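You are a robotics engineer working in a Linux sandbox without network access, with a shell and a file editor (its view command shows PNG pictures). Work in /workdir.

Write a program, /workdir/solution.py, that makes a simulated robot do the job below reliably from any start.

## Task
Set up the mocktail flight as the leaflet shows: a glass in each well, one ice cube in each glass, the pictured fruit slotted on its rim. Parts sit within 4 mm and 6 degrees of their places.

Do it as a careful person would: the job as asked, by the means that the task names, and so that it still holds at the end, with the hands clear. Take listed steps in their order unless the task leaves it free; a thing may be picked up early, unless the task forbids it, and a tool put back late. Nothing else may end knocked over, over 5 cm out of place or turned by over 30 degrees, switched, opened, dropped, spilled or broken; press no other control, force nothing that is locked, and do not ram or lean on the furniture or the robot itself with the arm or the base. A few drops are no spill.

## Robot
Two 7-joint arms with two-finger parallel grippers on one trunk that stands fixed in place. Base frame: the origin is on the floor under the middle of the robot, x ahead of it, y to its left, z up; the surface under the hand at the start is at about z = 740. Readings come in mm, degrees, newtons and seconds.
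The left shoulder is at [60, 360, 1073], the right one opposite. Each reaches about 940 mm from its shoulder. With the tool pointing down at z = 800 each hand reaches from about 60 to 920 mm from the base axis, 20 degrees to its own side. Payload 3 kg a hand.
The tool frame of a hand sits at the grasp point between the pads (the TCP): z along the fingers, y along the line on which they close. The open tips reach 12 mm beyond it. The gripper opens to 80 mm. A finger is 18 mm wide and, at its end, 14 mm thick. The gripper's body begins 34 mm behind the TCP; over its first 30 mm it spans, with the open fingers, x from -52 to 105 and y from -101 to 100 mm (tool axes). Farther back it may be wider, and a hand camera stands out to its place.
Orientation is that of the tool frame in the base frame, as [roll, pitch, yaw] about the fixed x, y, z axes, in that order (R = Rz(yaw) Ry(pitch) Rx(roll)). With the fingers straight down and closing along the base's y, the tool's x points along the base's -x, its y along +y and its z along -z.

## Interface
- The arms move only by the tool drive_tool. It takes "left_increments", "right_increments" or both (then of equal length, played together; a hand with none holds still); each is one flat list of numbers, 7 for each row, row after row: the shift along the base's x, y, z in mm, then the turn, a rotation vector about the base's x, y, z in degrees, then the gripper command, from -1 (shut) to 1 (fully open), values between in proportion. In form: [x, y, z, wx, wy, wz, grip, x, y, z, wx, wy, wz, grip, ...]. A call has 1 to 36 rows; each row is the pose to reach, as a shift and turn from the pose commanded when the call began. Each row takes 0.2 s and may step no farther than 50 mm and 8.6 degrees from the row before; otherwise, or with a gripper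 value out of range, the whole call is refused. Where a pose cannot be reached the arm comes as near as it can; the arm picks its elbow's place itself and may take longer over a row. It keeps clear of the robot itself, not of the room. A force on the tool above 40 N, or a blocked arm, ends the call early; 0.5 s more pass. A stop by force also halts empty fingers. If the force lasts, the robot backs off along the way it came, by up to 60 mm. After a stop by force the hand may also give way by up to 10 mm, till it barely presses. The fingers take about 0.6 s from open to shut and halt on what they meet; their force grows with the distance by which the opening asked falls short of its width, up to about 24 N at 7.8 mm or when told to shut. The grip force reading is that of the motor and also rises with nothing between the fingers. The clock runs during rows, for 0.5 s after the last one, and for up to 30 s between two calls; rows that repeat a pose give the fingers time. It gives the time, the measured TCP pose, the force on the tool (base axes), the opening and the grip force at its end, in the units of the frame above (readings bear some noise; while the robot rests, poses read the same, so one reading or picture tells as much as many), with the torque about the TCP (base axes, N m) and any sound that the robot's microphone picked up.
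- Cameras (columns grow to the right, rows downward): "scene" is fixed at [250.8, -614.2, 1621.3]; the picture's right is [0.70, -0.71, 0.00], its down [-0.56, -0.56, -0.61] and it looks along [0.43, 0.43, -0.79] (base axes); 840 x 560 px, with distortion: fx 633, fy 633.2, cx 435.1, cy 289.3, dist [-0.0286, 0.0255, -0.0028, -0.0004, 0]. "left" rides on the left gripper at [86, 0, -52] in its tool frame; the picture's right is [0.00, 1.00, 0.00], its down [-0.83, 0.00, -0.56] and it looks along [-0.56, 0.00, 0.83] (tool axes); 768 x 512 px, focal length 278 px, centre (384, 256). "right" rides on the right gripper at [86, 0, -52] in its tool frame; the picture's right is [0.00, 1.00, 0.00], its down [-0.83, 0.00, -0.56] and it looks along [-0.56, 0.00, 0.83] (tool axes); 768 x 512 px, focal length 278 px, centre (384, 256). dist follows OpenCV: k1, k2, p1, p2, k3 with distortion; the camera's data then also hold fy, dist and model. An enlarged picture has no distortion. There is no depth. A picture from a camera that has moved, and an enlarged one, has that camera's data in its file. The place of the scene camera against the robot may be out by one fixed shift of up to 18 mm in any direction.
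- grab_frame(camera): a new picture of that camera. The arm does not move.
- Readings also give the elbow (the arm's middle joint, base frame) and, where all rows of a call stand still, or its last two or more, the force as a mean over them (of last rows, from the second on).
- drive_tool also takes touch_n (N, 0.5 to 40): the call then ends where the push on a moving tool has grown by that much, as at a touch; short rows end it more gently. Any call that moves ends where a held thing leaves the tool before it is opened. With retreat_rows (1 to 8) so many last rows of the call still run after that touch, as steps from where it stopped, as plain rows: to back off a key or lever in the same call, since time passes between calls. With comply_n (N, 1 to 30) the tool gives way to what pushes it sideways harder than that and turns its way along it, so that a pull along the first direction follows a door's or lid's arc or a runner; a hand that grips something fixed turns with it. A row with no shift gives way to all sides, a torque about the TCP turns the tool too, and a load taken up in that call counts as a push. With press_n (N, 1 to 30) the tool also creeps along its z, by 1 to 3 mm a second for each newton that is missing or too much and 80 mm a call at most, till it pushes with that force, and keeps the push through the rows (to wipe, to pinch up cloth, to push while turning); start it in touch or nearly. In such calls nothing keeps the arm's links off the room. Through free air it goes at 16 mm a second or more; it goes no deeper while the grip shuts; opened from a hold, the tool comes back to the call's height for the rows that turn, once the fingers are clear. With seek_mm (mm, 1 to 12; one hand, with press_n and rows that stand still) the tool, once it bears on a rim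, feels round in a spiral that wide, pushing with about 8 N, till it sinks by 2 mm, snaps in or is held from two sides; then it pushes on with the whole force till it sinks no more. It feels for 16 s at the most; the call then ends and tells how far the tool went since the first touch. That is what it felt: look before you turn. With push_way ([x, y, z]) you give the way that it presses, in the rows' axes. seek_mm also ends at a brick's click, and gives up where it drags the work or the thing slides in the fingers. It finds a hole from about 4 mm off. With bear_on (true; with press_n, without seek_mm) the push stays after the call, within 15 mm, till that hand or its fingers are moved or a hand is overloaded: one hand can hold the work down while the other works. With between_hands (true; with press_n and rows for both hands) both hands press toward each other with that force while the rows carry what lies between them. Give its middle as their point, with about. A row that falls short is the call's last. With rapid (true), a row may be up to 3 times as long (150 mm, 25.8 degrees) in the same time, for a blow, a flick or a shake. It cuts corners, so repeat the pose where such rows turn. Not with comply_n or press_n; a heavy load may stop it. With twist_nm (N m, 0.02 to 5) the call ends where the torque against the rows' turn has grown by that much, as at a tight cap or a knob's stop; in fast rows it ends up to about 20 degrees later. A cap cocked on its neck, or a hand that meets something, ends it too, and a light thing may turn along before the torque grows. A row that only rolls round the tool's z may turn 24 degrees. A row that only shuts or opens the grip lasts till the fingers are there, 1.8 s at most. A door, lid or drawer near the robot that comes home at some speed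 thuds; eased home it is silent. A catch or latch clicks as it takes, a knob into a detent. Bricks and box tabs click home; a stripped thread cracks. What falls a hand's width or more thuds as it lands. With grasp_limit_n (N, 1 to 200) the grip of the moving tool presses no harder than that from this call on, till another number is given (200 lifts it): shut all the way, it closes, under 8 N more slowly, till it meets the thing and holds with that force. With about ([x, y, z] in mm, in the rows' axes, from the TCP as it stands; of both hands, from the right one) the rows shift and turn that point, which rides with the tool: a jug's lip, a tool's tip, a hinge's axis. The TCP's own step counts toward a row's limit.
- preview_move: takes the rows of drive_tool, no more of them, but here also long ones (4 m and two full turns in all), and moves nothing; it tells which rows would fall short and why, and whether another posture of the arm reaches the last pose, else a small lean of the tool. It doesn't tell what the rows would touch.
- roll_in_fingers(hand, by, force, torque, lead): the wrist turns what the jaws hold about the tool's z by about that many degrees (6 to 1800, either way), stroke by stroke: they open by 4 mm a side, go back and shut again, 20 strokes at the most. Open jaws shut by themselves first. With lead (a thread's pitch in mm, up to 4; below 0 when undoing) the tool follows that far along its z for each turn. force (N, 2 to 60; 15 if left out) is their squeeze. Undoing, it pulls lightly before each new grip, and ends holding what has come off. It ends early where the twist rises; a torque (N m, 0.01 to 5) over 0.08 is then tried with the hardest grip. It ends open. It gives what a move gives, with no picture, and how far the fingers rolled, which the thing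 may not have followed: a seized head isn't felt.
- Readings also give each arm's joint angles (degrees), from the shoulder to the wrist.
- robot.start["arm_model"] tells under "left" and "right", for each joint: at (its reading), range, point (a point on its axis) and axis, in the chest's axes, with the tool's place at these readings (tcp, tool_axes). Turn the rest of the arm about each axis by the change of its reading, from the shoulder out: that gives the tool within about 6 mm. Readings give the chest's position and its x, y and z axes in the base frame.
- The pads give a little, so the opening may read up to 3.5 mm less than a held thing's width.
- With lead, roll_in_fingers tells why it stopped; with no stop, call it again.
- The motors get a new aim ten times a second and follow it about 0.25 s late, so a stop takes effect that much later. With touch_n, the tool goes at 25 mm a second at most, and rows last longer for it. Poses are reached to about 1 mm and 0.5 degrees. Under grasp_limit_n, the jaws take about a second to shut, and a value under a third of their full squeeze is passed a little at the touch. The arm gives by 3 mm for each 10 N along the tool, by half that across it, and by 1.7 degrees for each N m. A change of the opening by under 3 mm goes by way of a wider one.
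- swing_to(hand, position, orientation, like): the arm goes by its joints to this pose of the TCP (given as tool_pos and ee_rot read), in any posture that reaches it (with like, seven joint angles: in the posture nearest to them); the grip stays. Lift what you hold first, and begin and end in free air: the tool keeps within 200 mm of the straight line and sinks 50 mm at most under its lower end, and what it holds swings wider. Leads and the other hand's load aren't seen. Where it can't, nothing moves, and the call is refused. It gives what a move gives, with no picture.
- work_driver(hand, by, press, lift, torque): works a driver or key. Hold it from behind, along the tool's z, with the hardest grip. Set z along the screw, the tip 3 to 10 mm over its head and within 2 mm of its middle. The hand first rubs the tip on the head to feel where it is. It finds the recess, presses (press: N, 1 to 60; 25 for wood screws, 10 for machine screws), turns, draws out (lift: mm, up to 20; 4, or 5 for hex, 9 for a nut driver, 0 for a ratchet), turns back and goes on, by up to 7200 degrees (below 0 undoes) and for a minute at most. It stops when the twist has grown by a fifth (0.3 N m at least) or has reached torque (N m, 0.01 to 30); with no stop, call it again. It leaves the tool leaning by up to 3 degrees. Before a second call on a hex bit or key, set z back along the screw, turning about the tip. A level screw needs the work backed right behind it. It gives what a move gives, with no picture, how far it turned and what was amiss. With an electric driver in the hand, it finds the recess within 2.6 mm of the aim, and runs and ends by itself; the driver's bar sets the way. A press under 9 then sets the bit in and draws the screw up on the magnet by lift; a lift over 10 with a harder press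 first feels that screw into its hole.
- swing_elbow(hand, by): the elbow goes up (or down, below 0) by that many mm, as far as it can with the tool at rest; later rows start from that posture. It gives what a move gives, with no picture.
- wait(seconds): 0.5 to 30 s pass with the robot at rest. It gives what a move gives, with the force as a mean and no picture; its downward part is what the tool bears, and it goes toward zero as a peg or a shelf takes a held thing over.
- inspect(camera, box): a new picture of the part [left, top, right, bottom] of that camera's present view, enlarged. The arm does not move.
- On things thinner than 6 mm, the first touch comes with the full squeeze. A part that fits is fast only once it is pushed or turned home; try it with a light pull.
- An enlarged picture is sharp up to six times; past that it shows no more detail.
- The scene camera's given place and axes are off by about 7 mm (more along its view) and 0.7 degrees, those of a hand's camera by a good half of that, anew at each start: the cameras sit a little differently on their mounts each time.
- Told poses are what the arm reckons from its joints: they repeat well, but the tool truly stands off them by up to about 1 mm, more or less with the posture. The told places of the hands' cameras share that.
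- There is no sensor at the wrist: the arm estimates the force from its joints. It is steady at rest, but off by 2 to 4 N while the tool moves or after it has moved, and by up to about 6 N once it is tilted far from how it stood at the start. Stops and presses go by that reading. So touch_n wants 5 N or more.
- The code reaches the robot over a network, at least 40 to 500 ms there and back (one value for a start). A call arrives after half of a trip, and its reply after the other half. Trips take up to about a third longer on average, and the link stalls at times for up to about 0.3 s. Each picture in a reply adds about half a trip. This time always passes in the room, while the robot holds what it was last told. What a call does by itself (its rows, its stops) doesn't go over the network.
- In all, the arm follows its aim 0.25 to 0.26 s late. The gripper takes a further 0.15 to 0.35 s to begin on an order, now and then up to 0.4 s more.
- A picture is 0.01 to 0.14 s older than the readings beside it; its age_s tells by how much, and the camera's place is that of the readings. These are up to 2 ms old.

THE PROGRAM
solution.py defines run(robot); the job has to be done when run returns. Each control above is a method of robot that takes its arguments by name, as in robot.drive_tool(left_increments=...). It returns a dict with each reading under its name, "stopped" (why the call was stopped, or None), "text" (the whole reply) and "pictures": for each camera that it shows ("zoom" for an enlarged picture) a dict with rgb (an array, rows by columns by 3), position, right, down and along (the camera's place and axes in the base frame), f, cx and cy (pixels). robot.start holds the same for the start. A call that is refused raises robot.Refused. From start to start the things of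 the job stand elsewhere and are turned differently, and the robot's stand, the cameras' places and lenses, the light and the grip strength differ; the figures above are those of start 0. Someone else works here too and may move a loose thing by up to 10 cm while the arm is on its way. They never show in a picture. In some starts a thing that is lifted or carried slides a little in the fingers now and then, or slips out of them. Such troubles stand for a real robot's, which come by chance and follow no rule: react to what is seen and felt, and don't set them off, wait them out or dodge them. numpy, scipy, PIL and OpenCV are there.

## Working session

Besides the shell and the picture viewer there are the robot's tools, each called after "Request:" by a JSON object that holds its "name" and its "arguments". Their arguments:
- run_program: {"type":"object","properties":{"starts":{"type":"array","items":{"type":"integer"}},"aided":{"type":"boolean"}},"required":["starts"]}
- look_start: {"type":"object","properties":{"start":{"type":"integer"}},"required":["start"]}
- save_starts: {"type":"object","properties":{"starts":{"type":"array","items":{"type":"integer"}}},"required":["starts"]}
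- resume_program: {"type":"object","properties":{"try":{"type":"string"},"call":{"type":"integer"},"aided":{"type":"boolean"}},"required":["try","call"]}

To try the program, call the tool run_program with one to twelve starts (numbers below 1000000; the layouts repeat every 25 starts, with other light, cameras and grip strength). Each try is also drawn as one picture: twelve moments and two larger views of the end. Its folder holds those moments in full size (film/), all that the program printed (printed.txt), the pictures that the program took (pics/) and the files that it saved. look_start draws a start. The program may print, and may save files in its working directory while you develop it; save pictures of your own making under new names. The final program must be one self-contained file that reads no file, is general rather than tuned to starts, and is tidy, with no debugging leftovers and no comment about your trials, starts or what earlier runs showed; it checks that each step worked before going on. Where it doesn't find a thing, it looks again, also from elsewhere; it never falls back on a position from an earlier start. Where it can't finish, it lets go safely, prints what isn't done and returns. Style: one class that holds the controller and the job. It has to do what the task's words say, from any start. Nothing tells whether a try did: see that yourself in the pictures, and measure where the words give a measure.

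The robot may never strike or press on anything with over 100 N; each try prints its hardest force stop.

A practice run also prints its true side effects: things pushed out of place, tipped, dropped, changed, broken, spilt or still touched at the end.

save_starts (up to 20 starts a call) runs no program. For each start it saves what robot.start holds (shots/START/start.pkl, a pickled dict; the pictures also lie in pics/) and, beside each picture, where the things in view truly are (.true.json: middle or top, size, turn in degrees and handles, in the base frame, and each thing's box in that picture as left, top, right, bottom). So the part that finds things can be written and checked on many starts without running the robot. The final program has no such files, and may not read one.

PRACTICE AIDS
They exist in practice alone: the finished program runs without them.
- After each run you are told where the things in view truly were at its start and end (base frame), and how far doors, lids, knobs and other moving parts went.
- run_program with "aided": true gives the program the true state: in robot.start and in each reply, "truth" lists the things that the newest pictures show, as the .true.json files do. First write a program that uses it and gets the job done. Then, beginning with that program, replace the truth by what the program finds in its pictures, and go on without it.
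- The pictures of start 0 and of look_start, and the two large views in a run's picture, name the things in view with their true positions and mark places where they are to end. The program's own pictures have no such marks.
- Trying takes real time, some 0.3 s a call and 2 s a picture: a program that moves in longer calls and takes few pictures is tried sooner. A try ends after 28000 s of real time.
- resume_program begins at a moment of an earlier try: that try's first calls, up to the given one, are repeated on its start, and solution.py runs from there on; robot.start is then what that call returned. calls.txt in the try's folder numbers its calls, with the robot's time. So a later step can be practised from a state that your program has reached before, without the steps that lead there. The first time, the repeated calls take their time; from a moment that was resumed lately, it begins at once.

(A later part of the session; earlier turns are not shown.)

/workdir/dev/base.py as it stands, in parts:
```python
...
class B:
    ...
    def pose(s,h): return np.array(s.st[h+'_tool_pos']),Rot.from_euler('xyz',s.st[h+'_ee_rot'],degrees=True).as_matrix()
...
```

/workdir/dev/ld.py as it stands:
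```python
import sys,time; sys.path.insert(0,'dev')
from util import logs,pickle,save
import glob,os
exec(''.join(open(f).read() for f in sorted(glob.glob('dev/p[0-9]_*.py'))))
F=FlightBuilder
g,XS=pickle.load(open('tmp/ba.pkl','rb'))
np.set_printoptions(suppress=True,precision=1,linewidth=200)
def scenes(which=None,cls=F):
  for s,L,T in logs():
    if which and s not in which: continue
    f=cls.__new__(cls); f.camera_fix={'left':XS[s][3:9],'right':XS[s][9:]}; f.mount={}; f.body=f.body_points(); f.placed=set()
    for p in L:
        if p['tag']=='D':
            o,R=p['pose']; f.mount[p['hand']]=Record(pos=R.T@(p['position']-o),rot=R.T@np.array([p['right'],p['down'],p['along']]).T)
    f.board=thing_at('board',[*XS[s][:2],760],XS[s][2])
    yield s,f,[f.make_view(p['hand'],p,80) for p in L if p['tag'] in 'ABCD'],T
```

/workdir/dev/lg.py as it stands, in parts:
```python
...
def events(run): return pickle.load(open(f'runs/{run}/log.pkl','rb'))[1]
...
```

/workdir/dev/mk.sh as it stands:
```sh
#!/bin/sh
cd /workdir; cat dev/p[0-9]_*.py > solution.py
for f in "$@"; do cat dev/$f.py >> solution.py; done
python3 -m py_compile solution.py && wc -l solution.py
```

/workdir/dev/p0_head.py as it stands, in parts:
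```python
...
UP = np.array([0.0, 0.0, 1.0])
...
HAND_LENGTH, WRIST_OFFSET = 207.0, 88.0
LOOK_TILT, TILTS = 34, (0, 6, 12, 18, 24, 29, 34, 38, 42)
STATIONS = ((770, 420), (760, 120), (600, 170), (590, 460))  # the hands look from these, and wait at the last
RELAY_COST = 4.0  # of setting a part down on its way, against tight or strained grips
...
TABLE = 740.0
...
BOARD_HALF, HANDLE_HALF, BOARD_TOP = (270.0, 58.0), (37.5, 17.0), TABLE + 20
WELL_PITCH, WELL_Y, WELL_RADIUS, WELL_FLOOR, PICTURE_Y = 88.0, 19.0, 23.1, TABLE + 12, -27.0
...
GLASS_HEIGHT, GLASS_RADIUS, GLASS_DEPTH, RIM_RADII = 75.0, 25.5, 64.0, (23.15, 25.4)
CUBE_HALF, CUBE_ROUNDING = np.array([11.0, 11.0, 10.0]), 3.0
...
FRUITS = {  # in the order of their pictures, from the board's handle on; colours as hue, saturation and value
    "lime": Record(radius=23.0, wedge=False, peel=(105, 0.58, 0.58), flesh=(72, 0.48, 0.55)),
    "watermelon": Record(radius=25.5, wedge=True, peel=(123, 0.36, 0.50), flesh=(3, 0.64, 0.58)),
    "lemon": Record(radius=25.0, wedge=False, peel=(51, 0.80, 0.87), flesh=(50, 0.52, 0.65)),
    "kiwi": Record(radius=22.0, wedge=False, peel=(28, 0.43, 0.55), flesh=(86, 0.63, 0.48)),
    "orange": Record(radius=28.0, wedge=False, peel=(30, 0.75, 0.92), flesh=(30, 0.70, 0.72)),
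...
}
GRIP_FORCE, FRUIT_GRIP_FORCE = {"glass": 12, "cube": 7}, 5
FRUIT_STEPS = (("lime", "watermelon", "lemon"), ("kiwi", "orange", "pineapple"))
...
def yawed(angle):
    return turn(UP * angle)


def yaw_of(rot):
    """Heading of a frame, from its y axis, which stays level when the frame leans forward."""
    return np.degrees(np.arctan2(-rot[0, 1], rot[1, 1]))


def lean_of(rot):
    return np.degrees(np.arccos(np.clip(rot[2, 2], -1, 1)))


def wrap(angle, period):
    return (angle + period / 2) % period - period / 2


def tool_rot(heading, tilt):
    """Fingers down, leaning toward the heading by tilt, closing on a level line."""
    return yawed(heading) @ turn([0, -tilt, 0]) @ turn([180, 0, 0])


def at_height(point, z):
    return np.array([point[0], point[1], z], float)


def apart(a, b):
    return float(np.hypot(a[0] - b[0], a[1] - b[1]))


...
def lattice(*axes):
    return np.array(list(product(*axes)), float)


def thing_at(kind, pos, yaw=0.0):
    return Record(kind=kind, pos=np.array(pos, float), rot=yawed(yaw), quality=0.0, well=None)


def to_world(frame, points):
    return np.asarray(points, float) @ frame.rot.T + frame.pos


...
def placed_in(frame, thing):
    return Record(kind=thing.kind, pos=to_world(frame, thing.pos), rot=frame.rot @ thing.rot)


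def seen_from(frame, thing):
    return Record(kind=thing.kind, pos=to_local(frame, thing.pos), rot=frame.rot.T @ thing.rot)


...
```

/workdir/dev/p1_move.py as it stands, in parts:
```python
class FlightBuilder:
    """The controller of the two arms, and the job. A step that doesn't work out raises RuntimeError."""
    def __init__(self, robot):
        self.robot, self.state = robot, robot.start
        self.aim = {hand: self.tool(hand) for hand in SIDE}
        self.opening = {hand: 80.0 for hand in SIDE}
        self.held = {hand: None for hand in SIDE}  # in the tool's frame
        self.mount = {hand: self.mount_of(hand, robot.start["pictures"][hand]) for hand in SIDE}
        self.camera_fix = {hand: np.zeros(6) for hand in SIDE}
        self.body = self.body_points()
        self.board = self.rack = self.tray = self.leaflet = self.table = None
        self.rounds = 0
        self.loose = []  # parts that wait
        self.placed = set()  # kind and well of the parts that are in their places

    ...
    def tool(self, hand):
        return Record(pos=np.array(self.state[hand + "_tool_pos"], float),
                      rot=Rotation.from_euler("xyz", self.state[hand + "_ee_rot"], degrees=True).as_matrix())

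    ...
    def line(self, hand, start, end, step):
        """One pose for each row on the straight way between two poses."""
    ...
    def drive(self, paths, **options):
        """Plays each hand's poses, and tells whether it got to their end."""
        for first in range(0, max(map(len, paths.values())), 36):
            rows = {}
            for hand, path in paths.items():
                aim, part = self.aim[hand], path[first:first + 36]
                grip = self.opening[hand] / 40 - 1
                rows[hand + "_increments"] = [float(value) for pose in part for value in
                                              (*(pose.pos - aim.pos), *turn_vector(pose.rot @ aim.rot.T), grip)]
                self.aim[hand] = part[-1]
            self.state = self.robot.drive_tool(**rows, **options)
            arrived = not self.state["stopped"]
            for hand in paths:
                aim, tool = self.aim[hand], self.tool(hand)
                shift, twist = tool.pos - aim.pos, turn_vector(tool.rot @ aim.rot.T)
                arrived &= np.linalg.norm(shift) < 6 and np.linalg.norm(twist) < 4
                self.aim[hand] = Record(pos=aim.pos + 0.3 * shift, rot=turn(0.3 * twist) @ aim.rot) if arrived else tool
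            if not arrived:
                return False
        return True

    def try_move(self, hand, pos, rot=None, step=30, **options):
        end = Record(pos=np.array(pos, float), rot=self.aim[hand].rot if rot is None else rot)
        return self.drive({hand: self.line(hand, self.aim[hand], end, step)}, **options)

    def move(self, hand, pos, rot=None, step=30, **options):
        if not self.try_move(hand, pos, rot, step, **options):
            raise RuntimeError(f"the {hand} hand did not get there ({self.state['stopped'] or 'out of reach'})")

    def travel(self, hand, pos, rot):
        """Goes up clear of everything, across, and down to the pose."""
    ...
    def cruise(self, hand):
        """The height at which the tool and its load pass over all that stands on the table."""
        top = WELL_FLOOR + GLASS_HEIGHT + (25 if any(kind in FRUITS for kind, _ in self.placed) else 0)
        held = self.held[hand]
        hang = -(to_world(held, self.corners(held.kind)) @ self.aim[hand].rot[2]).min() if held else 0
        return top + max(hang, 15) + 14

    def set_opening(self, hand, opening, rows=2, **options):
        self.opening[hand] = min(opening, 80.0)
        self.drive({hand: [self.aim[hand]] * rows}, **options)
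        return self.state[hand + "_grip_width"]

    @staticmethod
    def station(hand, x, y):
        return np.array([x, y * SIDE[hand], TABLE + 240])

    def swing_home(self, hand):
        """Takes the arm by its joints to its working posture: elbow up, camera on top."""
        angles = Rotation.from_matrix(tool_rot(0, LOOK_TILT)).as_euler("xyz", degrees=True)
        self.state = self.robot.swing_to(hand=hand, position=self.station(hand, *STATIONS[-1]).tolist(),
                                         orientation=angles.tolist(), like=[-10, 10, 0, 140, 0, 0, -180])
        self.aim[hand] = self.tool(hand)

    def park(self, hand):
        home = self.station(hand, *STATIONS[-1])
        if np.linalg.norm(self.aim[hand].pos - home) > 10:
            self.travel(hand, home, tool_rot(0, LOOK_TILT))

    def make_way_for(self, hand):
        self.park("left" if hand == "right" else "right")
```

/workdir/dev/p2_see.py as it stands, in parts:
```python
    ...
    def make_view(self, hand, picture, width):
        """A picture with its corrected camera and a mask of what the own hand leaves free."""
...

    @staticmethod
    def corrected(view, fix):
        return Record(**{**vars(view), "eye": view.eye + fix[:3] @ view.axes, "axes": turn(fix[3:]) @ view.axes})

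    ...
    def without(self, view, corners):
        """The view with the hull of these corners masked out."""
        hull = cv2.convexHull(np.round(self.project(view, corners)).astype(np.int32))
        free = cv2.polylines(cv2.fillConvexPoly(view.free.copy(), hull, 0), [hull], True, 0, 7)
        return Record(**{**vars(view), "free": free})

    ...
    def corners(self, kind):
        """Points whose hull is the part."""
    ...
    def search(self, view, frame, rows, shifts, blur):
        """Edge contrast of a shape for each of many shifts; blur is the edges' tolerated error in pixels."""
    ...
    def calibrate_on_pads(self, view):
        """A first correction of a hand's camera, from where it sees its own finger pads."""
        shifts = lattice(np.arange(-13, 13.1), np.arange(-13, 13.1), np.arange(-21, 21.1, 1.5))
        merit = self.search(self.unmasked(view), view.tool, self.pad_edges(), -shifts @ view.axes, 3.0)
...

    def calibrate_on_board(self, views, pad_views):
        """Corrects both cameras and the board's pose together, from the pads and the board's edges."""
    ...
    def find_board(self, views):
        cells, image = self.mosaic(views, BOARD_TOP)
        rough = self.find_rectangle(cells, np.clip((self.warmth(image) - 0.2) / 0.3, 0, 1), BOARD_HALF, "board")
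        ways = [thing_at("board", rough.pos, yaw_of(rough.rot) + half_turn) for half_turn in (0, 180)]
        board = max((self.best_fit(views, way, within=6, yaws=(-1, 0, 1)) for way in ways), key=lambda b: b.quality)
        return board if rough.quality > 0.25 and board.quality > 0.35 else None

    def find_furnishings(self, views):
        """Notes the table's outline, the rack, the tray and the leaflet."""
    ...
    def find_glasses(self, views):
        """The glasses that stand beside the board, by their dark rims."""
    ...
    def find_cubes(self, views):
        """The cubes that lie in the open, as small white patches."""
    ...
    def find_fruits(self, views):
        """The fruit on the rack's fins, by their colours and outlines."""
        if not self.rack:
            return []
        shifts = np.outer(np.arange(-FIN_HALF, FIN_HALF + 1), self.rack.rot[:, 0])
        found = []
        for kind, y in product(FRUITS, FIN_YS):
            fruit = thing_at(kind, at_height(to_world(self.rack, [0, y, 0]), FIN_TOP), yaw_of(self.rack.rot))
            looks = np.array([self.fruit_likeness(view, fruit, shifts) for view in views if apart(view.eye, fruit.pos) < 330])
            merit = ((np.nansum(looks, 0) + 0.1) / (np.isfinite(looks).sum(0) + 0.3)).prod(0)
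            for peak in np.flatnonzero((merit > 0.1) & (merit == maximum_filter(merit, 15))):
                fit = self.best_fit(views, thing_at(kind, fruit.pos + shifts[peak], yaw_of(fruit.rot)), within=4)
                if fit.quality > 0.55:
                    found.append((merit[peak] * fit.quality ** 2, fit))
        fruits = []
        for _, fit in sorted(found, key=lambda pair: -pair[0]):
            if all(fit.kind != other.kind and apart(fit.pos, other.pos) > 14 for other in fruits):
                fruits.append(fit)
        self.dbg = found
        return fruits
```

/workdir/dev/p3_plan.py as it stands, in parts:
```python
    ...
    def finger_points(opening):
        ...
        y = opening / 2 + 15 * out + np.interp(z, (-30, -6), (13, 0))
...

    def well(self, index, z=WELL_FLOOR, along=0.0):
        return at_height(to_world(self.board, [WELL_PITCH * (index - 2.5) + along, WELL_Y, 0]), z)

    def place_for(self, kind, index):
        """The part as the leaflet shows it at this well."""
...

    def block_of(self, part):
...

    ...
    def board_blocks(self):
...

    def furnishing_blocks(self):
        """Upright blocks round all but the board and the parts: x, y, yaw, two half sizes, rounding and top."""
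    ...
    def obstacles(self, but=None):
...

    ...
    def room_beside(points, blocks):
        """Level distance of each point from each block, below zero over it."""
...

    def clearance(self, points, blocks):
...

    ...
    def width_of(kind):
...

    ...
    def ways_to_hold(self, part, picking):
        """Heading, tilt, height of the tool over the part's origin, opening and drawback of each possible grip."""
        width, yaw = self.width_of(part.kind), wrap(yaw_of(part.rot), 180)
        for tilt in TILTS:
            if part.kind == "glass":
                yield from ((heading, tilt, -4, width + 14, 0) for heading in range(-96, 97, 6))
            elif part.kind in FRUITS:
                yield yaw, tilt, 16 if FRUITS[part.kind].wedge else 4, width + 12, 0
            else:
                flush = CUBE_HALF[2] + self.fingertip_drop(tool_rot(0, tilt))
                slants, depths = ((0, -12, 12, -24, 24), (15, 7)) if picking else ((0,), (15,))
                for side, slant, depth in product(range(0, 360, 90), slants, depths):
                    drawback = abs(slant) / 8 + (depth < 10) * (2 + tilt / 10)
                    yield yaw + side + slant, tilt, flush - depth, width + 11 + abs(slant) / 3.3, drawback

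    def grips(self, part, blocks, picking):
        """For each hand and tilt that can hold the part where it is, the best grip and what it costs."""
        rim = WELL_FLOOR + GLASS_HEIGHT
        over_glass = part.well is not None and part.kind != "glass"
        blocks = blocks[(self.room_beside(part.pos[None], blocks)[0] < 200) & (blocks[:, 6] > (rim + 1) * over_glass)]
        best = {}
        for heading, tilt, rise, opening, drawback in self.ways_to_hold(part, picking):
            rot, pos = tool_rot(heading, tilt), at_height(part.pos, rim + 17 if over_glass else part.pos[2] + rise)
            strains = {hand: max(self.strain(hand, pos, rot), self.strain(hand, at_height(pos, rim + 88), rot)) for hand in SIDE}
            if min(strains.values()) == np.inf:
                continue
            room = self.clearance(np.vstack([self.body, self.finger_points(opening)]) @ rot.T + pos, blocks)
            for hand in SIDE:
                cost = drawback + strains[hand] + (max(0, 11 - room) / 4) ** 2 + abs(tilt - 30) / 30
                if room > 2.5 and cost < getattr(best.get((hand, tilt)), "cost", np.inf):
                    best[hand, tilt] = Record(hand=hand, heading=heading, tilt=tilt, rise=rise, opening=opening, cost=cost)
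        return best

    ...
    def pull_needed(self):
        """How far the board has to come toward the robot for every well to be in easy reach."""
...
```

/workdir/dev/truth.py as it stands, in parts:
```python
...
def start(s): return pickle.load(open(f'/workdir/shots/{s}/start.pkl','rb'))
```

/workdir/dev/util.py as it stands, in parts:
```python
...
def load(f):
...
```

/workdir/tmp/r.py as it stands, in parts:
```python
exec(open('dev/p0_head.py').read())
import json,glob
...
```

```bash
cd /workdir && cp -r dev tmp/dev_009 && python3 - <<'E'
import re
def sub(path, a, b):
    s=open(path).read(); assert s.count(a)==1,(path,a,s.count(a)); open(path,'w').write(s.replace(a,b))
H,M,S,P='dev/p0_head.py','dev/p1_move.py','dev/p2_see.py','dev/p3_plan.py'
sub(H,"STATIONS = ((770, 420), (760, 120), (600, 170), (590, 460))  # the hands look from these, and wait at the last",
 "STATIONS = ((770, 420, 34), (760, 120, 34), (630, 170, 20), (630, 460, 20))  # x, y and tilt to look from; the last is home")
sub(H,"LOOK_TILT, TILTS = 34, (0, 6, 12, 18, 24, 29, 34, 38, 42)","TILTS = (0, 6, 12, 18, 24, 29, 34, 38, 42)")
sub(H,'GRIP_FORCE, FRUIT_GRIP_FORCE = {"glass": 12, "cube": 7}, 5','GRIP_FORCE, FRUIT_GRIP_FORCE = {"glass": 12, "cube": 7, "kiwi": 3}, 5\nAIMED_FIT, ASKED_FIT = (2.3, 3.5), (4.0, 6.0)  # how far off its place a part may sit, and how far turned')
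sub(M,'''    def station(hand, x, y):
        return np.array([x, y * SIDE[hand], TABLE + 240])''','''    def station(hand, x, y, tilt):
        return np.array([x, y * SIDE[hand], TABLE + 240]), tool_rot(0, tilt)''')
s=open(M).read()
s=s[:s.index("    def swing_home")]+'''    def swing_home(self, hand):
        """Takes the arm by its joints to its working posture: elbow up, camera on top."""
        pos, rot = self.station(hand, *STATIONS[-1])
        angles = Rotation.from_matrix(rot).as_euler("xyz", degrees=True)
        self.state = self.robot.swing_to(hand=hand, position=pos.tolist(), orientation=angles.tolist(),
                                         like=[-10, 15, 0, 130, 0, 20, -180])
        self.aim[hand] = self.tool(hand)

    def park(self, hand):
        pos, rot = self.station(hand, *STATIONS[-1])
        if np.linalg.norm(self.aim[hand].pos - pos) > 10:
            self.travel(hand, pos, rot)

    def make_way_for(self, hand):
        self.park("left" if hand == "right" else "right")

'''
open(M,'w').write(s)
sub(M,'''            if not arrived:
                return False
''','''                if self.held[hand] and "left the tool" in str(self.state["stopped"]):
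                    self.held[hand] = None
                    raise RuntimeError("it slipped out of the fingers")
            if not arrived:
                return False
''')
sub(M,'''        self.mount = {hand''','''        self.way_back = {}  # where each hand took its load from, and with which grip
        self.mount = {hand''')
sub(M,'''        self.rounds = 0
''','''        self.rounds, self.troubled = 0, False
''')
sub(S,"        self.dbg = found\n","")
sub(S,'''        board = max((self.best_fit''','''        if self.placed:
            ways = [max(ways, key=lambda way: way.rot[:, 0] @ self.board.rot[:, 0])]
        board = max((self.best_fit''')
sub(P,"return at_height(to_world(self.board, [WELL_PITCH * (index - 2.5) + along, WELL_Y, 0]), z)","return to_world(self.board, [WELL_PITCH * (index - 2.5) + along, WELL_Y, z - BOARD_TOP])")
sub(P,'''    @staticmethod
    def fingertip_drop(rot):
        return -(lattice((-9, 9), (0,), (12,)) @ rot[2]).min()''','''    @staticmethod
    def fingertip_drop(rot, opening=0.0):
        return -(lattice((-9, 9), (-opening / 2 - 10, opening / 2 + 10), (12,)) @ rot[2]).min()''')
sub(P,"16 if FRUITS[part.kind].wedge else 4","18 if FRUITS[part.kind].wedge else 5")
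s=open(P).read()
a=s.index("    def grips(self"); b=s.index("    @staticmethod\n    def link")
s=s[:a]+'''    def all_grips(self, part, blocks, picking):
        """The grips for which a hand has room and reach where the part is, the cheapest first."""
        rim = WELL_FLOOR + GLASS_HEIGHT
        over_glass = part.well is not None and part.kind != "glass"
        blocks = blocks[(self.room_beside(part.pos[None], blocks)[0] < 200) & (blocks[:, 6] > (rim + 8) * over_glass)]
        grips = []
        for heading, tilt, rise, opening, drawback in self.ways_to_hold(part, picking):
            rot, pos = tool_rot(heading, tilt), at_height(part.pos, rim + 17 if over_glass else part.pos[2] + rise)
            strains = {hand: max(self.strain(hand, pos, rot), self.strain(hand, at_height(pos, rim + 88), rot)) for hand in SIDE}
            if min(strains.values()) == np.inf:
                continue
            room = self.clearance(np.vstack([self.body, self.finger_points(opening)]) @ rot.T + pos, blocks)
            cost = drawback + (max(0, 11 - room) / 4) ** 2 + abs(tilt - 30) / 30
            grips += [Record(hand=hand, heading=heading, tilt=tilt, rise=rise, opening=opening, cost=cost + strain)
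                      for hand, strain in strains.items() if room > 2.5 and strain < np.inf]
        return sorted(grips, key=lambda grip: grip.cost)

    def grips(self, part, blocks, picking):
        """The best grip for each hand and tilt."""
        return {(grip.hand, grip.tilt): grip for grip in self.all_grips(part, blocks, picking)[::-1]}

    def grip_to_turn(self, glass, angle):
        """A grip in which the glass can be turned in its well, and how much of the angle it allows."""
        grips = self.all_grips(glass, self.obstacles(but=glass), picking=True)
        pairs = [(a, b) for a in grips for b in grips if (a.hand, a.tilt) == (b.hand, b.tilt)]
        if not pairs:
            raise RuntimeError("no hand has room to turn the glass")
        a, b = min(pairs, key=lambda pair: pair[0].cost + pair[1].cost + abs(pair[1].heading - pair[0].heading - angle) / 3)
        return a, np.clip(angle, b.heading - a.heading - 3, b.heading - a.heading + 3)

'''+s[b:]
open(P,'w').write(s)
E
cat > dev/p4_job.py <<'E'
    # ---------------------------------------------------------------- taking stock

    def look_round(self):
        """Views of the whole table from both hands, each time from somewhat other places."""
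        aside = yawed(137 * self.rounds)[:, 0] * [18, 35, 0] * (self.rounds > 0)
        self.rounds += 1
        views = []
        for hand in SIDE:
            self.make_way_for(hand)
            self.opening[hand] = 6.0
            for station in STATIONS:
                pos, rot = self.station(hand, *station)
                self.travel(hand, pos + aside, rot)
                views.append(self.look(hand))
        return views

    def get_ready(self):
        """Takes up the working posture, corrects the cameras and notes what is on the table."""
        pads = []
        for hand in SIDE:
            self.swing_home(hand)
        for hand in SIDE:
            self.opening[hand] = 80.0
            self.travel(hand, *self.station(hand, *STATIONS[0]))
            pads.append(self.look(hand, at=self.tool(hand).pos))
            self.calibrate_on_pads(pads[-1])
        views = self.look_for_board()
        self.calibrate_on_board(views, [self.make_view(view.hand, view.picture, view.width) for view in pads])
        self.survey([self.make_view(view.hand, view.picture, view.width) for view in views])

    def look_for_board(self):
        for _ in range(3):
            views = self.look_round()
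            board = self.find_board(views)
            if board:
                self.board = board
                return views
        raise RuntimeError("the board is not to be seen")

    def survey(self, views):
        self.find_furnishings(views)
        self.loose = self.find_glasses(views) + self.find_fruits(views)
        self.loose += [cube for cube in self.find_cubes(views)
                       if all(apart(cube.pos, self.well(index)) > 30 for kind, index in self.placed if kind == "glass")]

    def check_board(self, view):
        board = self.fit(view, self.board, within=7, spread=(9, 9, 3, 0.01, 0.01, 2))
        if board.quality < 0.45:
            raise RuntimeError("the board is not where it was")
        self.board = board

    def locate(self, view, part):
        """The part as a close view shows it, or None if it isn't there."""
        yaws = {"glass": (0,), "cube": range(-40, 41, 10)}.get(part.kind, range(-16, 17, 4))
        found = self.fit(view, part, within=7, yaws=yaws, spread=(20, 20, 3, 0.01, 0.01, 20))
        found.well = part.well
        return found if found.quality > 0.72 else None

    def spot(self, hand, part):
        found = self.locate(self.look(hand, at=part.pos), part)
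        if not found:
            raise RuntimeError(f"the {part.kind} is not where it was")
        return found

    # ---------------------------------------------------------------- handling parts

    def grasp(self, part, grip):
        """Goes over the part, looks at it once more and shuts the fingers on it."""
        hand = grip.hand
        self.make_way_for(hand)
        self.opening[hand] = min(grip.opening + 14, 80.0)
        self.travel(hand, at_height(part.pos, self.cruise(hand)), tool_rot(grip.heading, grip.tilt))
        found = self.spot(hand, part)
        if part.kind == "cube":
            self.move(hand, found.pos + (grip.rise + 38) * UP, step=15)
            found = self.spot(hand, found)
        heading = grip.heading + (part.kind != "glass") * wrap(yaw_of(found.rot) - yaw_of(part.rot), 90)
        rot = tool_rot(heading, grip.tilt)
        self.opening[hand] = grip.opening
        self.move(hand, at_height(found.pos, self.block_of(found)[6] + 20), rot, step=8)
        self.move(hand, found.pos + grip.rise * UP, rot, step=5, touch_n=9)
        width = self.set_opening(hand, 0.0, rows=6, grasp_limit_n=GRIP_FORCE.get(part.kind, FRUIT_GRIP_FORCE))
        if not 0.78 * self.width_of(part.kind) < width < self.width_of(part.kind) + 3:
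            raise RuntimeError(f"the fingers missed the {part.kind}")
        gripped = thing_at(part.kind, found.pos - (found.pos - self.tool(hand).pos) @ rot[:, 1] * rot[:, 1], heading)
        gripped.well = part.well
        self.held[hand], self.way_back[hand] = seen_from(self.tool(hand), gripped), (gripped, grip)

    def pick_up(self, part, grip):
        self.grasp(part, grip)
        self.loose = [other for other in self.loose if other is not part]
        self.move(grip.hand, self.aim[grip.hand].pos + 36 * UP, step=8)

    def look_at_load(self, hand):
        """Notes how the part lies in the fingers now; returns the view without it."""
        view = self.look(hand, at=self.tool(hand).pos - 25 * UP, zoom=1.7)
        part = placed_in(view.tool, self.held[hand])
        if view.width < 0.7 * self.width_of(part.kind):
            self.held[hand] = None
            raise RuntimeError("it is no longer in the fingers")
        squash, twist = min(1.0, (view.width + 0.3) / self.width_of(part.kind)), 0.01 if part.kind == "glass" else 3
        for within, sunk in ((2, 0), (8, 0), (8, 6), (8, 12)):
            guess = Record(kind=part.kind, pos=part.pos - sunk * UP, rot=part.rot)
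            found = self.fit(view, guess, within, spread=(3, 3, 3, 3, 3, twist), squash=squash)
            if lean_of(part.rot.T @ found.rot) < 2.5:
                found = self.fit(view, guess, within, spread=(3, 3, 3, 0.01, 0.01, twist), squash=squash)
            if found.quality > 0.75:
                self.held[hand] = seen_from(view.tool, found)
                return self.without(view, to_world(found, self.corners(part.kind)))
        raise RuntimeError("it lies badly in the fingers")

    def tool_for(self, hand, place, grip, above=0.0):
        """The tool's position and orientation that bring the held part so far above a place."""
        held = self.held[hand]
        heading = grip.heading + (place.kind != "glass") * wrap(yaw_of(place.rot) - grip.heading, 90)
        rot = yawed(heading) @ held.rot.T
        return place.pos + above * UP - rot @ held.pos, rot

    def place_shown(self, view, kind, index):
        """The place of a part at a well, going by the board and the glass as the view shows them."""
        self.check_board(view)
        place, glass = self.place_for(kind, index), self.place_for("glass", index)
        if kind != "glass":
            found = self.locate(view, glass)
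            if not found:
                raise RuntimeError("the glass is not to be seen in its well")
            place.pos += found.pos - glass.pos
        return place

    def lower(self, place, grip):
        """Lowers the held part till it is seated or the fingers are just over the rim; tells whether it got there."""
        hand = grip.hand
        pos, rot = self.tool_for(hand, place, grip, -2 if place.kind == "glass" else 0.5)
        if place.well is not None and place.kind != "glass":
            rim = place.pos[2] + (GLASS_DEPTH - CUBE_HALF[2]) * (place.kind == "cube")
            pos[2] = max(pos[2], rim + self.fingertip_drop(rot, grip.opening) + 1)
        self.move(hand, at_height(pos, self.aim[hand].pos[2] - 3), rot, step=4)
        self.try_move(hand, pos, rot, step=4, touch_n=6)
        return self.tool(hand).pos[2] < pos[2] + 6

    def let_go(self, hand):
        kind = self.held[hand].kind
        self.held[hand] = None
        self.set_opening(hand, self.width_of(kind) + 9, rows=4)
        self.move(hand, at_height(self.aim[hand].pos, max(self.cruise(hand), self.aim[hand].pos[2] + 30)), step=10)

    def put_down(self, place, grip):
        hand, kind = grip.hand, place.kind
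        hover = 22 if kind == "glass" else 40 if kind in FRUITS else 20 if place.well is None else 76
        self.travel(hand, *self.tool_for(hand, place, grip, hover))
        for _ in range(3):
            view = self.look_at_load(hand)
            if place.well is not None:
                place = self.place_shown(view, kind, place.well)
            if self.lower(place, grip):
                if place.well is not None:
                    self.placed.add((kind, place.well))
                self.let_go(hand)
                return
            self.move(hand, *self.tool_for(hand, place, grip, hover), step=8)
        raise RuntimeError("it does not go down into its place")

    def inspect_place(self, kind, index):
        """Looks straight down at a well; gives the part seen there, or None, and its place."""
        place = self.place_for(kind, index)
        poses = [(hand, at_height(place.pos - rot @ self.mount[hand].pos, self.cruise(hand) + 6), rot)
                 for hand in SIDE for rot in (tool_rot(yaw_of(place.rot), 34),)]
        hand, pos, rot = min(poses, key=lambda pose: self.strain(*pose) + apart(self.aim[pose[0]].pos, pose[1]) / 100)
        self.make_way_for(hand)
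        self.opening[hand] = 80.0
        self.travel(hand, pos, rot)
        view = self.look(hand, at=place.pos)
        self.check_board(view)
        found = self.locate(view, self.place_for(kind, index))
        if found and kind in FRUITS:
            view = self.without(view, to_world(found, self.corners(kind)))
        (self.placed.add if found else self.placed.discard)((kind, index))
        return found, self.place_shown(view, kind, index)

    @staticmethod
    def misfit(part, place):
        """How far a part sits from its place, and by how much it has to be turned."""
        return np.array([apart(part.pos, place.pos), (part.kind != "glass") * wrap(yaw_of(place.rot) - yaw_of(part.rot), 90)])

    def turn_glass(self, index, angle):
        glass = self.place_for("glass", index)
        grip, angle = self.grip_to_turn(glass, angle)
        self.grasp(glass, grip)
        glass, turned = self.way_back[grip.hand][0], Record(**{**vars(grip), "heading": grip.heading + angle})
        for hold in (grip, turned):
            self.move(grip.hand, *self.tool_for(grip.hand, glass, hold, 5), step=2)
        self.lower(glass, turned)
        self.let_go(grip.hand)

    def straighten_fruit(self, fruit, place):
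        """Takes a fruit that sits askew on its rim by its shoulders and sets it right."""
        grips = self.all_grips(fruit, self.obstacles(but=fruit), picking=True)
        if not grips:
            raise RuntimeError("no hand has room to set it straight")
        grip = min(grips, key=lambda grip: grip.cost + apart(self.aim[grip.hand].pos, fruit.pos) / 100)
        grip.rise = max(grip.rise, self.fingertip_drop(tool_rot(0, grip.tilt)) + 1.5)
        self.grasp(fruit, grip)
        aim = self.aim[grip.hand]
        self.move(grip.hand, aim.pos + at_height(place.pos - fruit.pos, 0.5), yawed(self.misfit(fruit, place)[1]) @ aim.rot, step=1)
        self.let_go(grip.hand)

    # ---------------------------------------------------------------- the job

    def recover(self):
        """After a mishap: puts back what is held, lifts the hands clear and takes stock anew."""
        for hand in SIDE:
            if self.held[hand]:
                self.put_back(hand)
            elif self.aim[hand].pos[2] < TABLE + 140:
                self.set_opening(hand, max(self.opening[hand], self.state[hand + "_grip_width"] + 8), rows=4)
            self.try_move(hand, at_height(self.aim[hand].pos, max(self.aim[hand].pos[2], TABLE + 200)), step=12)
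        for hand in SIDE:
            if self.state[hand + "_joint angles"][1] < 5:
                self.swing_home(hand)

    def put_back(self, hand):
        place, grip = self.way_back[hand]
        pos, rot = self.tool_for(hand, place, grip, 40)
        if apart(pos, self.aim[hand].pos) > 8:
            self.travel(hand, pos, rot)
        self.lower(place, grip)
        self.let_go(hand)

    def attempt(self, name, step, *arguments):
        """Carries out a step of the job, and after a mishap tries it again from a new look at the table."""
        for _ in range(4):
            try:
                if self.troubled:
                    self.recover()
                    if self.table is not None:
                        self.survey(self.look_for_board())
                    self.troubled = False
                step(*arguments)
                return True
            except (RuntimeError, self.robot.Refused) as trouble:
                print(f"{name}: {trouble}")
                self.troubled = True
        return False

    def carry(self, part, way):
        for leg, place in way:
            self.pick_up(part, leg.pick)
            self.put_down(place, leg.put)
            if place.well is None:
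                part = self.spot(leg.put.hand, place)
                self.loose.append(part)

    def serve(self, kind, index):
        """Brings a part to its well, looks how it sits there and sets it right."""
        if (kind, index) not in self.placed:
            parts = [part for part in self.loose if part.kind == kind]
            if not parts:
                raise RuntimeError("none is to be seen")
            plan = self.plan(parts, self.place_for(kind, index))
            self.carry(plan.part, plan.way)
        for tried in range(5):
            part, place = self.inspect_place(kind, index)
            if not part:
                raise RuntimeError("it did not stay in its place")
            shift, angle = misfit = self.misfit(part, place)
            off_place, askew = abs(misfit) > (AIMED_FIT if tried < 3 else ASKED_FIT)
            if kind == "cube" and askew:
                self.turn_glass(index, angle)
            elif kind in FRUITS and (off_place or askew):
                self.straighten_fruit(part, place)
            else:
                return
        raise RuntimeError("it will not sit straight")

    def pull_board(self, pull):
        """Draws the board toward the robot with a fingertip in each end well."""
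        ends = sorted((self.well(index, BOARD_TOP + 8) - [5, 0, 0] for index in (0, 5)), key=lambda end: end[1])
        blocks = np.array(self.furnishing_blocks() + [self.block_of(part) for part in self.loose])
        for hand, end in zip(SIDE, ends):
            def cost(lean):
                rot = tool_rot(*lean)
                room = min(self.clearance(self.body @ rot.T + end - [back, 0, 0], blocks) for back in (0, pull + 10))
                return sum(self.strain(hand, end + z * UP, rot) for z in (0, 90)) + max(0, 12 - room) + np.abs(lean).sum() / 60
            self.opening[hand] = 1.0
            self.travel(hand, end + 25 * UP, tool_rot(*min(product(range(-24, 25, 8), TILTS), key=cost)))
            self.move(hand, end, step=5, touch_n=7)
        for shift, step in (((-pull - 10, 0, 0), 4), ((7, 0, 0), 4), ((0, 0, 100), 15)):
            paths = {hand: self.line(hand, aim, Record(pos=aim.pos + shift, rot=aim.rot), step) for hand, aim in self.aim.items()}
            count = max(map(len, paths.values()))
            if not self.drive({hand: path + path[-1:] * (count - len(path)) for hand, path in paths.items()}):
                raise RuntimeError("the board does not follow")

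    def bring_board_in_reach(self):
        for _ in range(2):
            pull = self.pull_needed()
            if pull:
                self.pull_board(pull)
                self.survey(self.look_for_board())

    def wells_for(self, kind):
        """The wells, the farthest from these parts first, so that nothing is carried over finished work."""
        source = np.mean([part.pos for part in self.loose if part.kind == kind] or [self.board.pos], axis=0)
        return sorted(range(6), key=lambda index: -apart(self.well(index), source))

    def build(self):
        if self.attempt("looking round", self.get_ready):
            self.attempt("board", self.bring_board_in_reach)
            for kind in ("glass", "cube"):
                for index in self.wells_for(kind):
                    if kind == "glass" or ("glass", index) in self.placed:
                        self.attempt(f"{kind} for well {index + 1}", self.serve, kind, index)
            for step in FRUIT_STEPS:
                nearness = {part.kind: part.pos[0] for part in self.loose}
                for kind in sorted(step, key=lambda kind: nearness.get(kind, 0)):
                    index = list(FRUITS).index(kind)
                    if ("glass", index) in self.placed:
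                        self.attempt(f"{kind} for well {index + 1}", self.serve, kind, index)
        self.recover()
        for hand in SIDE:
            self.park(hand)


def run(robot):
    FlightBuilder(robot).build()
E
cat > dev/dbg.py <<'E'


import pickle, traceback, sys


class Spy:
    def __init__(s, robot):
        s.r, s.start, s.Refused, s.truth, s.n, s.events = robot, robot.start, robot.Refused, None, 0, []

    def __getattr__(s, name):
        def call(**kw):
            out = getattr(s.r, name)(**kw); s.n += 1
            if out.get("pictures"): s.truth = out.get("truth")
            if "time_s" in out and name in ("drive_tool", "swing_to"):
                extra = [l for l in out["text"].split("\n") if l and not l.startswith(("left", "right", "chest", "time", "stopped"))]
                h = "left" if "left_increments" in kw or kw.get("hand") == "left" else "right"
                s.events.append((s.n, h, {k: v for k, v in kw.items() if "incre" not in k}, {k: v for k, v in out.items() if k not in ("truth", "pictures")}))
                if extra or (out["stopped"] and "as much as was asked" not in out["stopped"]):
                    s.say(f"  !{s.n} {h} {out[h + '_tool_pos']} w{out[h + '_grip_width']} {out['stopped']} {extra}")
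            return out
        return call

    def say(s, text):
        open("dbg.txt", "a").write(text + "\n")


class Debug(FlightBuilder):
    CAP = 5

    def __init__(s, robot):
        s.log, s.troubles = [], 0
        super().__init__(robot)

    def look(s, hand, at=None, zoom=2.0):
        v = super().look(hand, at, zoom); v.truth = s.robot.truth; v.n = s.robot.n
        p = dict(v.picture); p["rgb"] = cv2.imencode(".jpg", p["rgb"][..., ::-1], [cv2.IMWRITE_JPEG_QUALITY, 98, cv2.IMWRITE_JPEG_SAMPLING_FACTOR, cv2.IMWRITE_JPEG_SAMPLING_FACTOR_444])[1]
        state = pickle.dumps({k: x for k, x in vars(s).items() if k not in ("robot", "log", "body", "state")})
        s.log.append(dict(n=v.n, by=sys._getframe(1).f_code.co_name, hand=hand, width=v.width, picture=p, truth=v.truth, at=at, state=state))
        return v

    def fit(s, view, thing, *a, **k):
        r = super().fit(view, thing, *a, **k); fr = sys._getframe(1); by = fr.f_code.co_name
        if by == "locate": by = fr.f_back.f_code.co_name
        if by in ("spot", "look_at_load", "check_board", "place_shown", "inspect_place"):
            text = f"  {getattr(view, 'n', 0)} {by} {r.kind} q{r.quality:.2f} s{r.seen:.2f} {r.pos.round(1)} y{yaw_of(r.rot):.1f} l{lean_of(r.rot):.1f} moved{(r.pos - thing.pos).round(1)}"
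            T = [t for t in getattr(view, "truth", None) or [] if r.kind in t["name"]]
            if T:
                c = to_world(r, {"glass": [0, 0, -37.5], "cube": [0, 0, 0], "board": [-37.5, 0, -10], "watermelon": [0, 0, -6], "pineapple": [0, 0, -6]}.get(r.kind, [0, 0, -3]))
                t = min(T, key=lambda t: apart(t["centre"], c))
                if apart(t["centre"], c) < 40 or r.kind not in ("glass", "cube"):
                    text += f" ERR{(c - t['centre']).round(1)} y{wrap(yaw_of(r.rot) - t['yaw'], 90) * (r.kind != 'glass'):.0f} tilt{t['tilt']}"
            s.robot.say(text)
        return r

    def grasp(s, part, grip, *a, **k):
        s.robot.say(f"{s.robot.n} t{s.state['time_s']:.0f} {sys._getframe(1).f_code.co_name.upper()} {part.kind} {part.pos.round()} {grip.hand} h{wrap(grip.heading,360):.0f} t{grip.tilt} rise{grip.rise:.0f} c{grip.cost:.1f}")
        try:
            return super().grasp(part, grip, *a, **k)
        finally:
            s.robot.say(f"  w{s.state[grip.hand + '_grip_width']} q{np.round(s.state[grip.hand + '_joint angles'])}")

    def let_go(s, hand, *a, **k):
        s.robot.say(f"  {s.robot.n} let go at {s.tool(hand).pos} F{s.state[hand + '_contact_force']} stop {bool(s.state['stopped'])} w{s.state[hand + '_grip_width']} q{np.round(s.state[hand + '_joint angles'])}")
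        return super().let_go(hand, *a, **k)

    def inspect_place(s, kind, index, *a, **k):
        part, place = super().inspect_place(kind, index, *a, **k)
        if part: s.robot.say(f"  {s.robot.n} SITS {kind} {index} d{(part.pos - place.pos).round(1)} a{s.misfit(part, place)[1]:.1f} q{part.quality:.2f}")
        return part, place

    def survey(s, *a, **k):
        super().survey(*a, **k)
        kinds = [p.kind for p in s.loose]
        s.robot.say(f"{s.robot.n} SURVEY board{s.board.pos[:2].round()} y{yaw_of(s.board.rot):.0f} q{s.board.quality:.2f} glass{kinds.count('glass')} cube{kinds.count('cube')} fruit{sum(k in FRUITS for k in kinds)} placed{len(s.placed)} rack{bool(s.rack):d} tray{bool(s.tray):d} leaf{bool(s.leaflet):d}")

    def recover(s):
        s.troubles += 1
        if s.troubled:
            for hand in SIDE:
                if s.aim[hand].pos[2] < TABLE + 225: s.look(hand)
        if s.troubles > s.CAP: raise KeyError("too many troubles")
        return super().recover()


def run(robot):
    np.set_printoptions(suppress=True, linewidth=200)
    spy = Spy(robot); f = Debug(spy)
    import builtins
    globals()["print"] = lambda *a: (builtins.print(*a), spy.say("** " + " ".join(map(str, a))))
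    try:
        f.build()
    except Exception:
        print(traceback.format_exc()[-600:])
    pickle.dump((f.log, spy.events), open("log.pkl", "wb"))
E
sh dev/mk.sh dbg; cat > dev/tp.py <<'E'
exec(open('dev/ld.py').read())
for s,f,V,T in scenes([int(a) for a in sys.argv[1:]]):
    t0=time.process_time()
    f.find_furnishings(V)
    f.loose=f.find_glasses(V)+f.find_cubes(V)+f.find_fruits(V)
    print(s,'tray',f.tray and round(f.tray.quality,2),'t%.0f'%(time.process_time()-t0),*[(k,len(q),round(min(q),2)) for k in ('glass','cube','fruit') for q in [[p.quality for p in f.loose if p.kind==k or (k=='fruit' and p.kind in FRUITS)]]],'pull',f.pull_needed(), 'room',min(f.room_beside(p.pos[None],np.array(f.board_blocks())).min()-f.width_of(p.kind)/2 for p in f.loose if p.pos[0]<f.board.pos[0]).round())
    pickle.dump({k:v for k,v in vars(f).items()},open(f'tmp/scene{s}.pkl','wb'))
E
export OMP_NUM_THREADS=1; (python3 dev/tp.py 2 3 4 5 6 7 > tmp/o1 2>&1 & python3 dev/tp.py 8 9 10 12 13 26 > tmp/o2 2>&1; wait; cat tmp/o1 tmp/o2 | sed 's/np.float64//g')
```

```text
1343 solution.py
2 tray 0.75 t22 ('glass', 6, (1.0)) ('cube', 5, (1.0)) ('fruit', 6, (0.85)) pull 0 room 47.0
3 tray 0.9 t22 ('glass', 6, (0.99)) ('cube', 6, (0.99)) ('fruit', 6, (0.83)) pull 30 room 50.0
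4 tray 0.83 t20 ('glass', 6, (0.98)) ('cube', 6, (1.0)) ('fruit', 6, (0.85)) pull 0 room 73.0
5 tray 0.87 t25 ('glass', 6, (0.99)) ('cube', 6, (1.0)) ('fruit', 6, (0.88)) pull 0 room 26.0
6 tray 0.91 t24 ('glass', 6, (0.95)) ('cube', 6, (0.91)) ('fruit', 6, (0.92)) pull 0 room 29.0
7 tray 0.82 t22 ('glass', 6, (0.99)) ('cube', 6, (1.0)) ('fruit', 6, (0.86)) pull 15 room 65.0
8 tray 0.89 t23 ('glass', 6, (1.0)) ('cube', 5, (1.0)) ('fruit', 6, (0.87)) pull 0 room 35.0
9 tray 0.93 t19 ('glass', 6, (0.98)) ('cube', 6, (1.0)) ('fruit', 6, (0.84)) pull 15 room 37.0
10 tray 0.84 t19 ('glass', 6, (0.95)) ('cube', 7, (0.95)) ('fruit', 6, (0.86)) pull 39 room 46.0
12 tray 0.96 t22 ('glass', 6, (0.99)) ('cube', 6, (1.0)) ('fruit', 6, (0.9)) pull 0 room 61.0
13 tray 0.7 t21 ('glass', 6, (0.95)) ('cube', 6, (1.0)) ('fruit', 6, (0.84)) pull 21 room 40.0
26 tray 0.92 t25 ('glass', 6, (1.0)) ('cube', 6, (1.0)) ('fruit', 6, (0.85)) pull 0 room 48.0
```

```bash
cd /workdir && cat > tmp/m.py <<'E'
exec(open('dev/lg.py').read())
for s,f,V,T in scenes([10]):
    vars(f).update(pickle.load(open('tmp/scene10.pkl','rb')))
    print(f.board.pos, f.leaflet.pos, f.rack.pos, f.tray.pos)
    for p in f.loose:
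        if p.kind=='cube': print(p.pos,p.quality,p.seen)
E
python3 tmp/m.py
```

```text
[893.2 112.3 760. ] [1008.6   62.   748. ] [684.5 -91.4 748. ] [ 710.8 -322.1  748. ]
[ 583.1 -322.7  750. ] 1.0 1.0
[ 594.  -106.1  750. ] 1.0 1.0
[ 651.8 -432.3  750. ] 1.0 1.0
[ 782.8 -198.6  750. ] 1.0 1.0
[ 819.1 -361.3  750. ] 1.0 1.0
[667.3  57.5 750. ] 1.0 1.0
[635.3   9.1 758. ] 0.9487179487179487 1.0
```

```bash
cd /workdir && cat > dev/ed.py <<'E'
H,M,S,P,J='dev/p0_head.py','dev/p1_move.py','dev/p2_see.py','dev/p3_plan.py','dev/p4_job.py'
def sub(path, a, b):
    s=open(path).read(); assert s.count(a)==1,(path,a,s.count(a)); open(path,'w').write(s.replace(a,b))
def method(path, name, text):
    import re
    s=open(path).read()
    m=re.search(r'(    @staticmethod\n)?    def %s\(.*?\n\n(?=    def |    @|    # ---|\n|\Z)'%name, s, re.S); assert m,name
    open(path,'w').write(s[:m.start()]+(text.strip('\n')+'\n\n' if text.strip() else '')+s[m.end():])
E
python3 - <<'E'
exec(open('dev/ed.py').read())
method(J,'survey','''
    def survey(self, views):
        self.find_furnishings(views)
        glasses = [self.well(index) for kind, index in self.placed if kind == "glass"]
        cubes = [cube for cube in self.find_cubes(views) if all(apart(cube.pos, glass) > 30 for glass in glasses)]
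        wanted = 6 - sum(kind == "cube" for kind, _ in self.placed)
        self.loose = self.find_glasses(views) + self.find_fruits(views) + cubes[:wanted]
''')
E
sh dev/mk.sh dbg
```

```text
1344 solution.py
```

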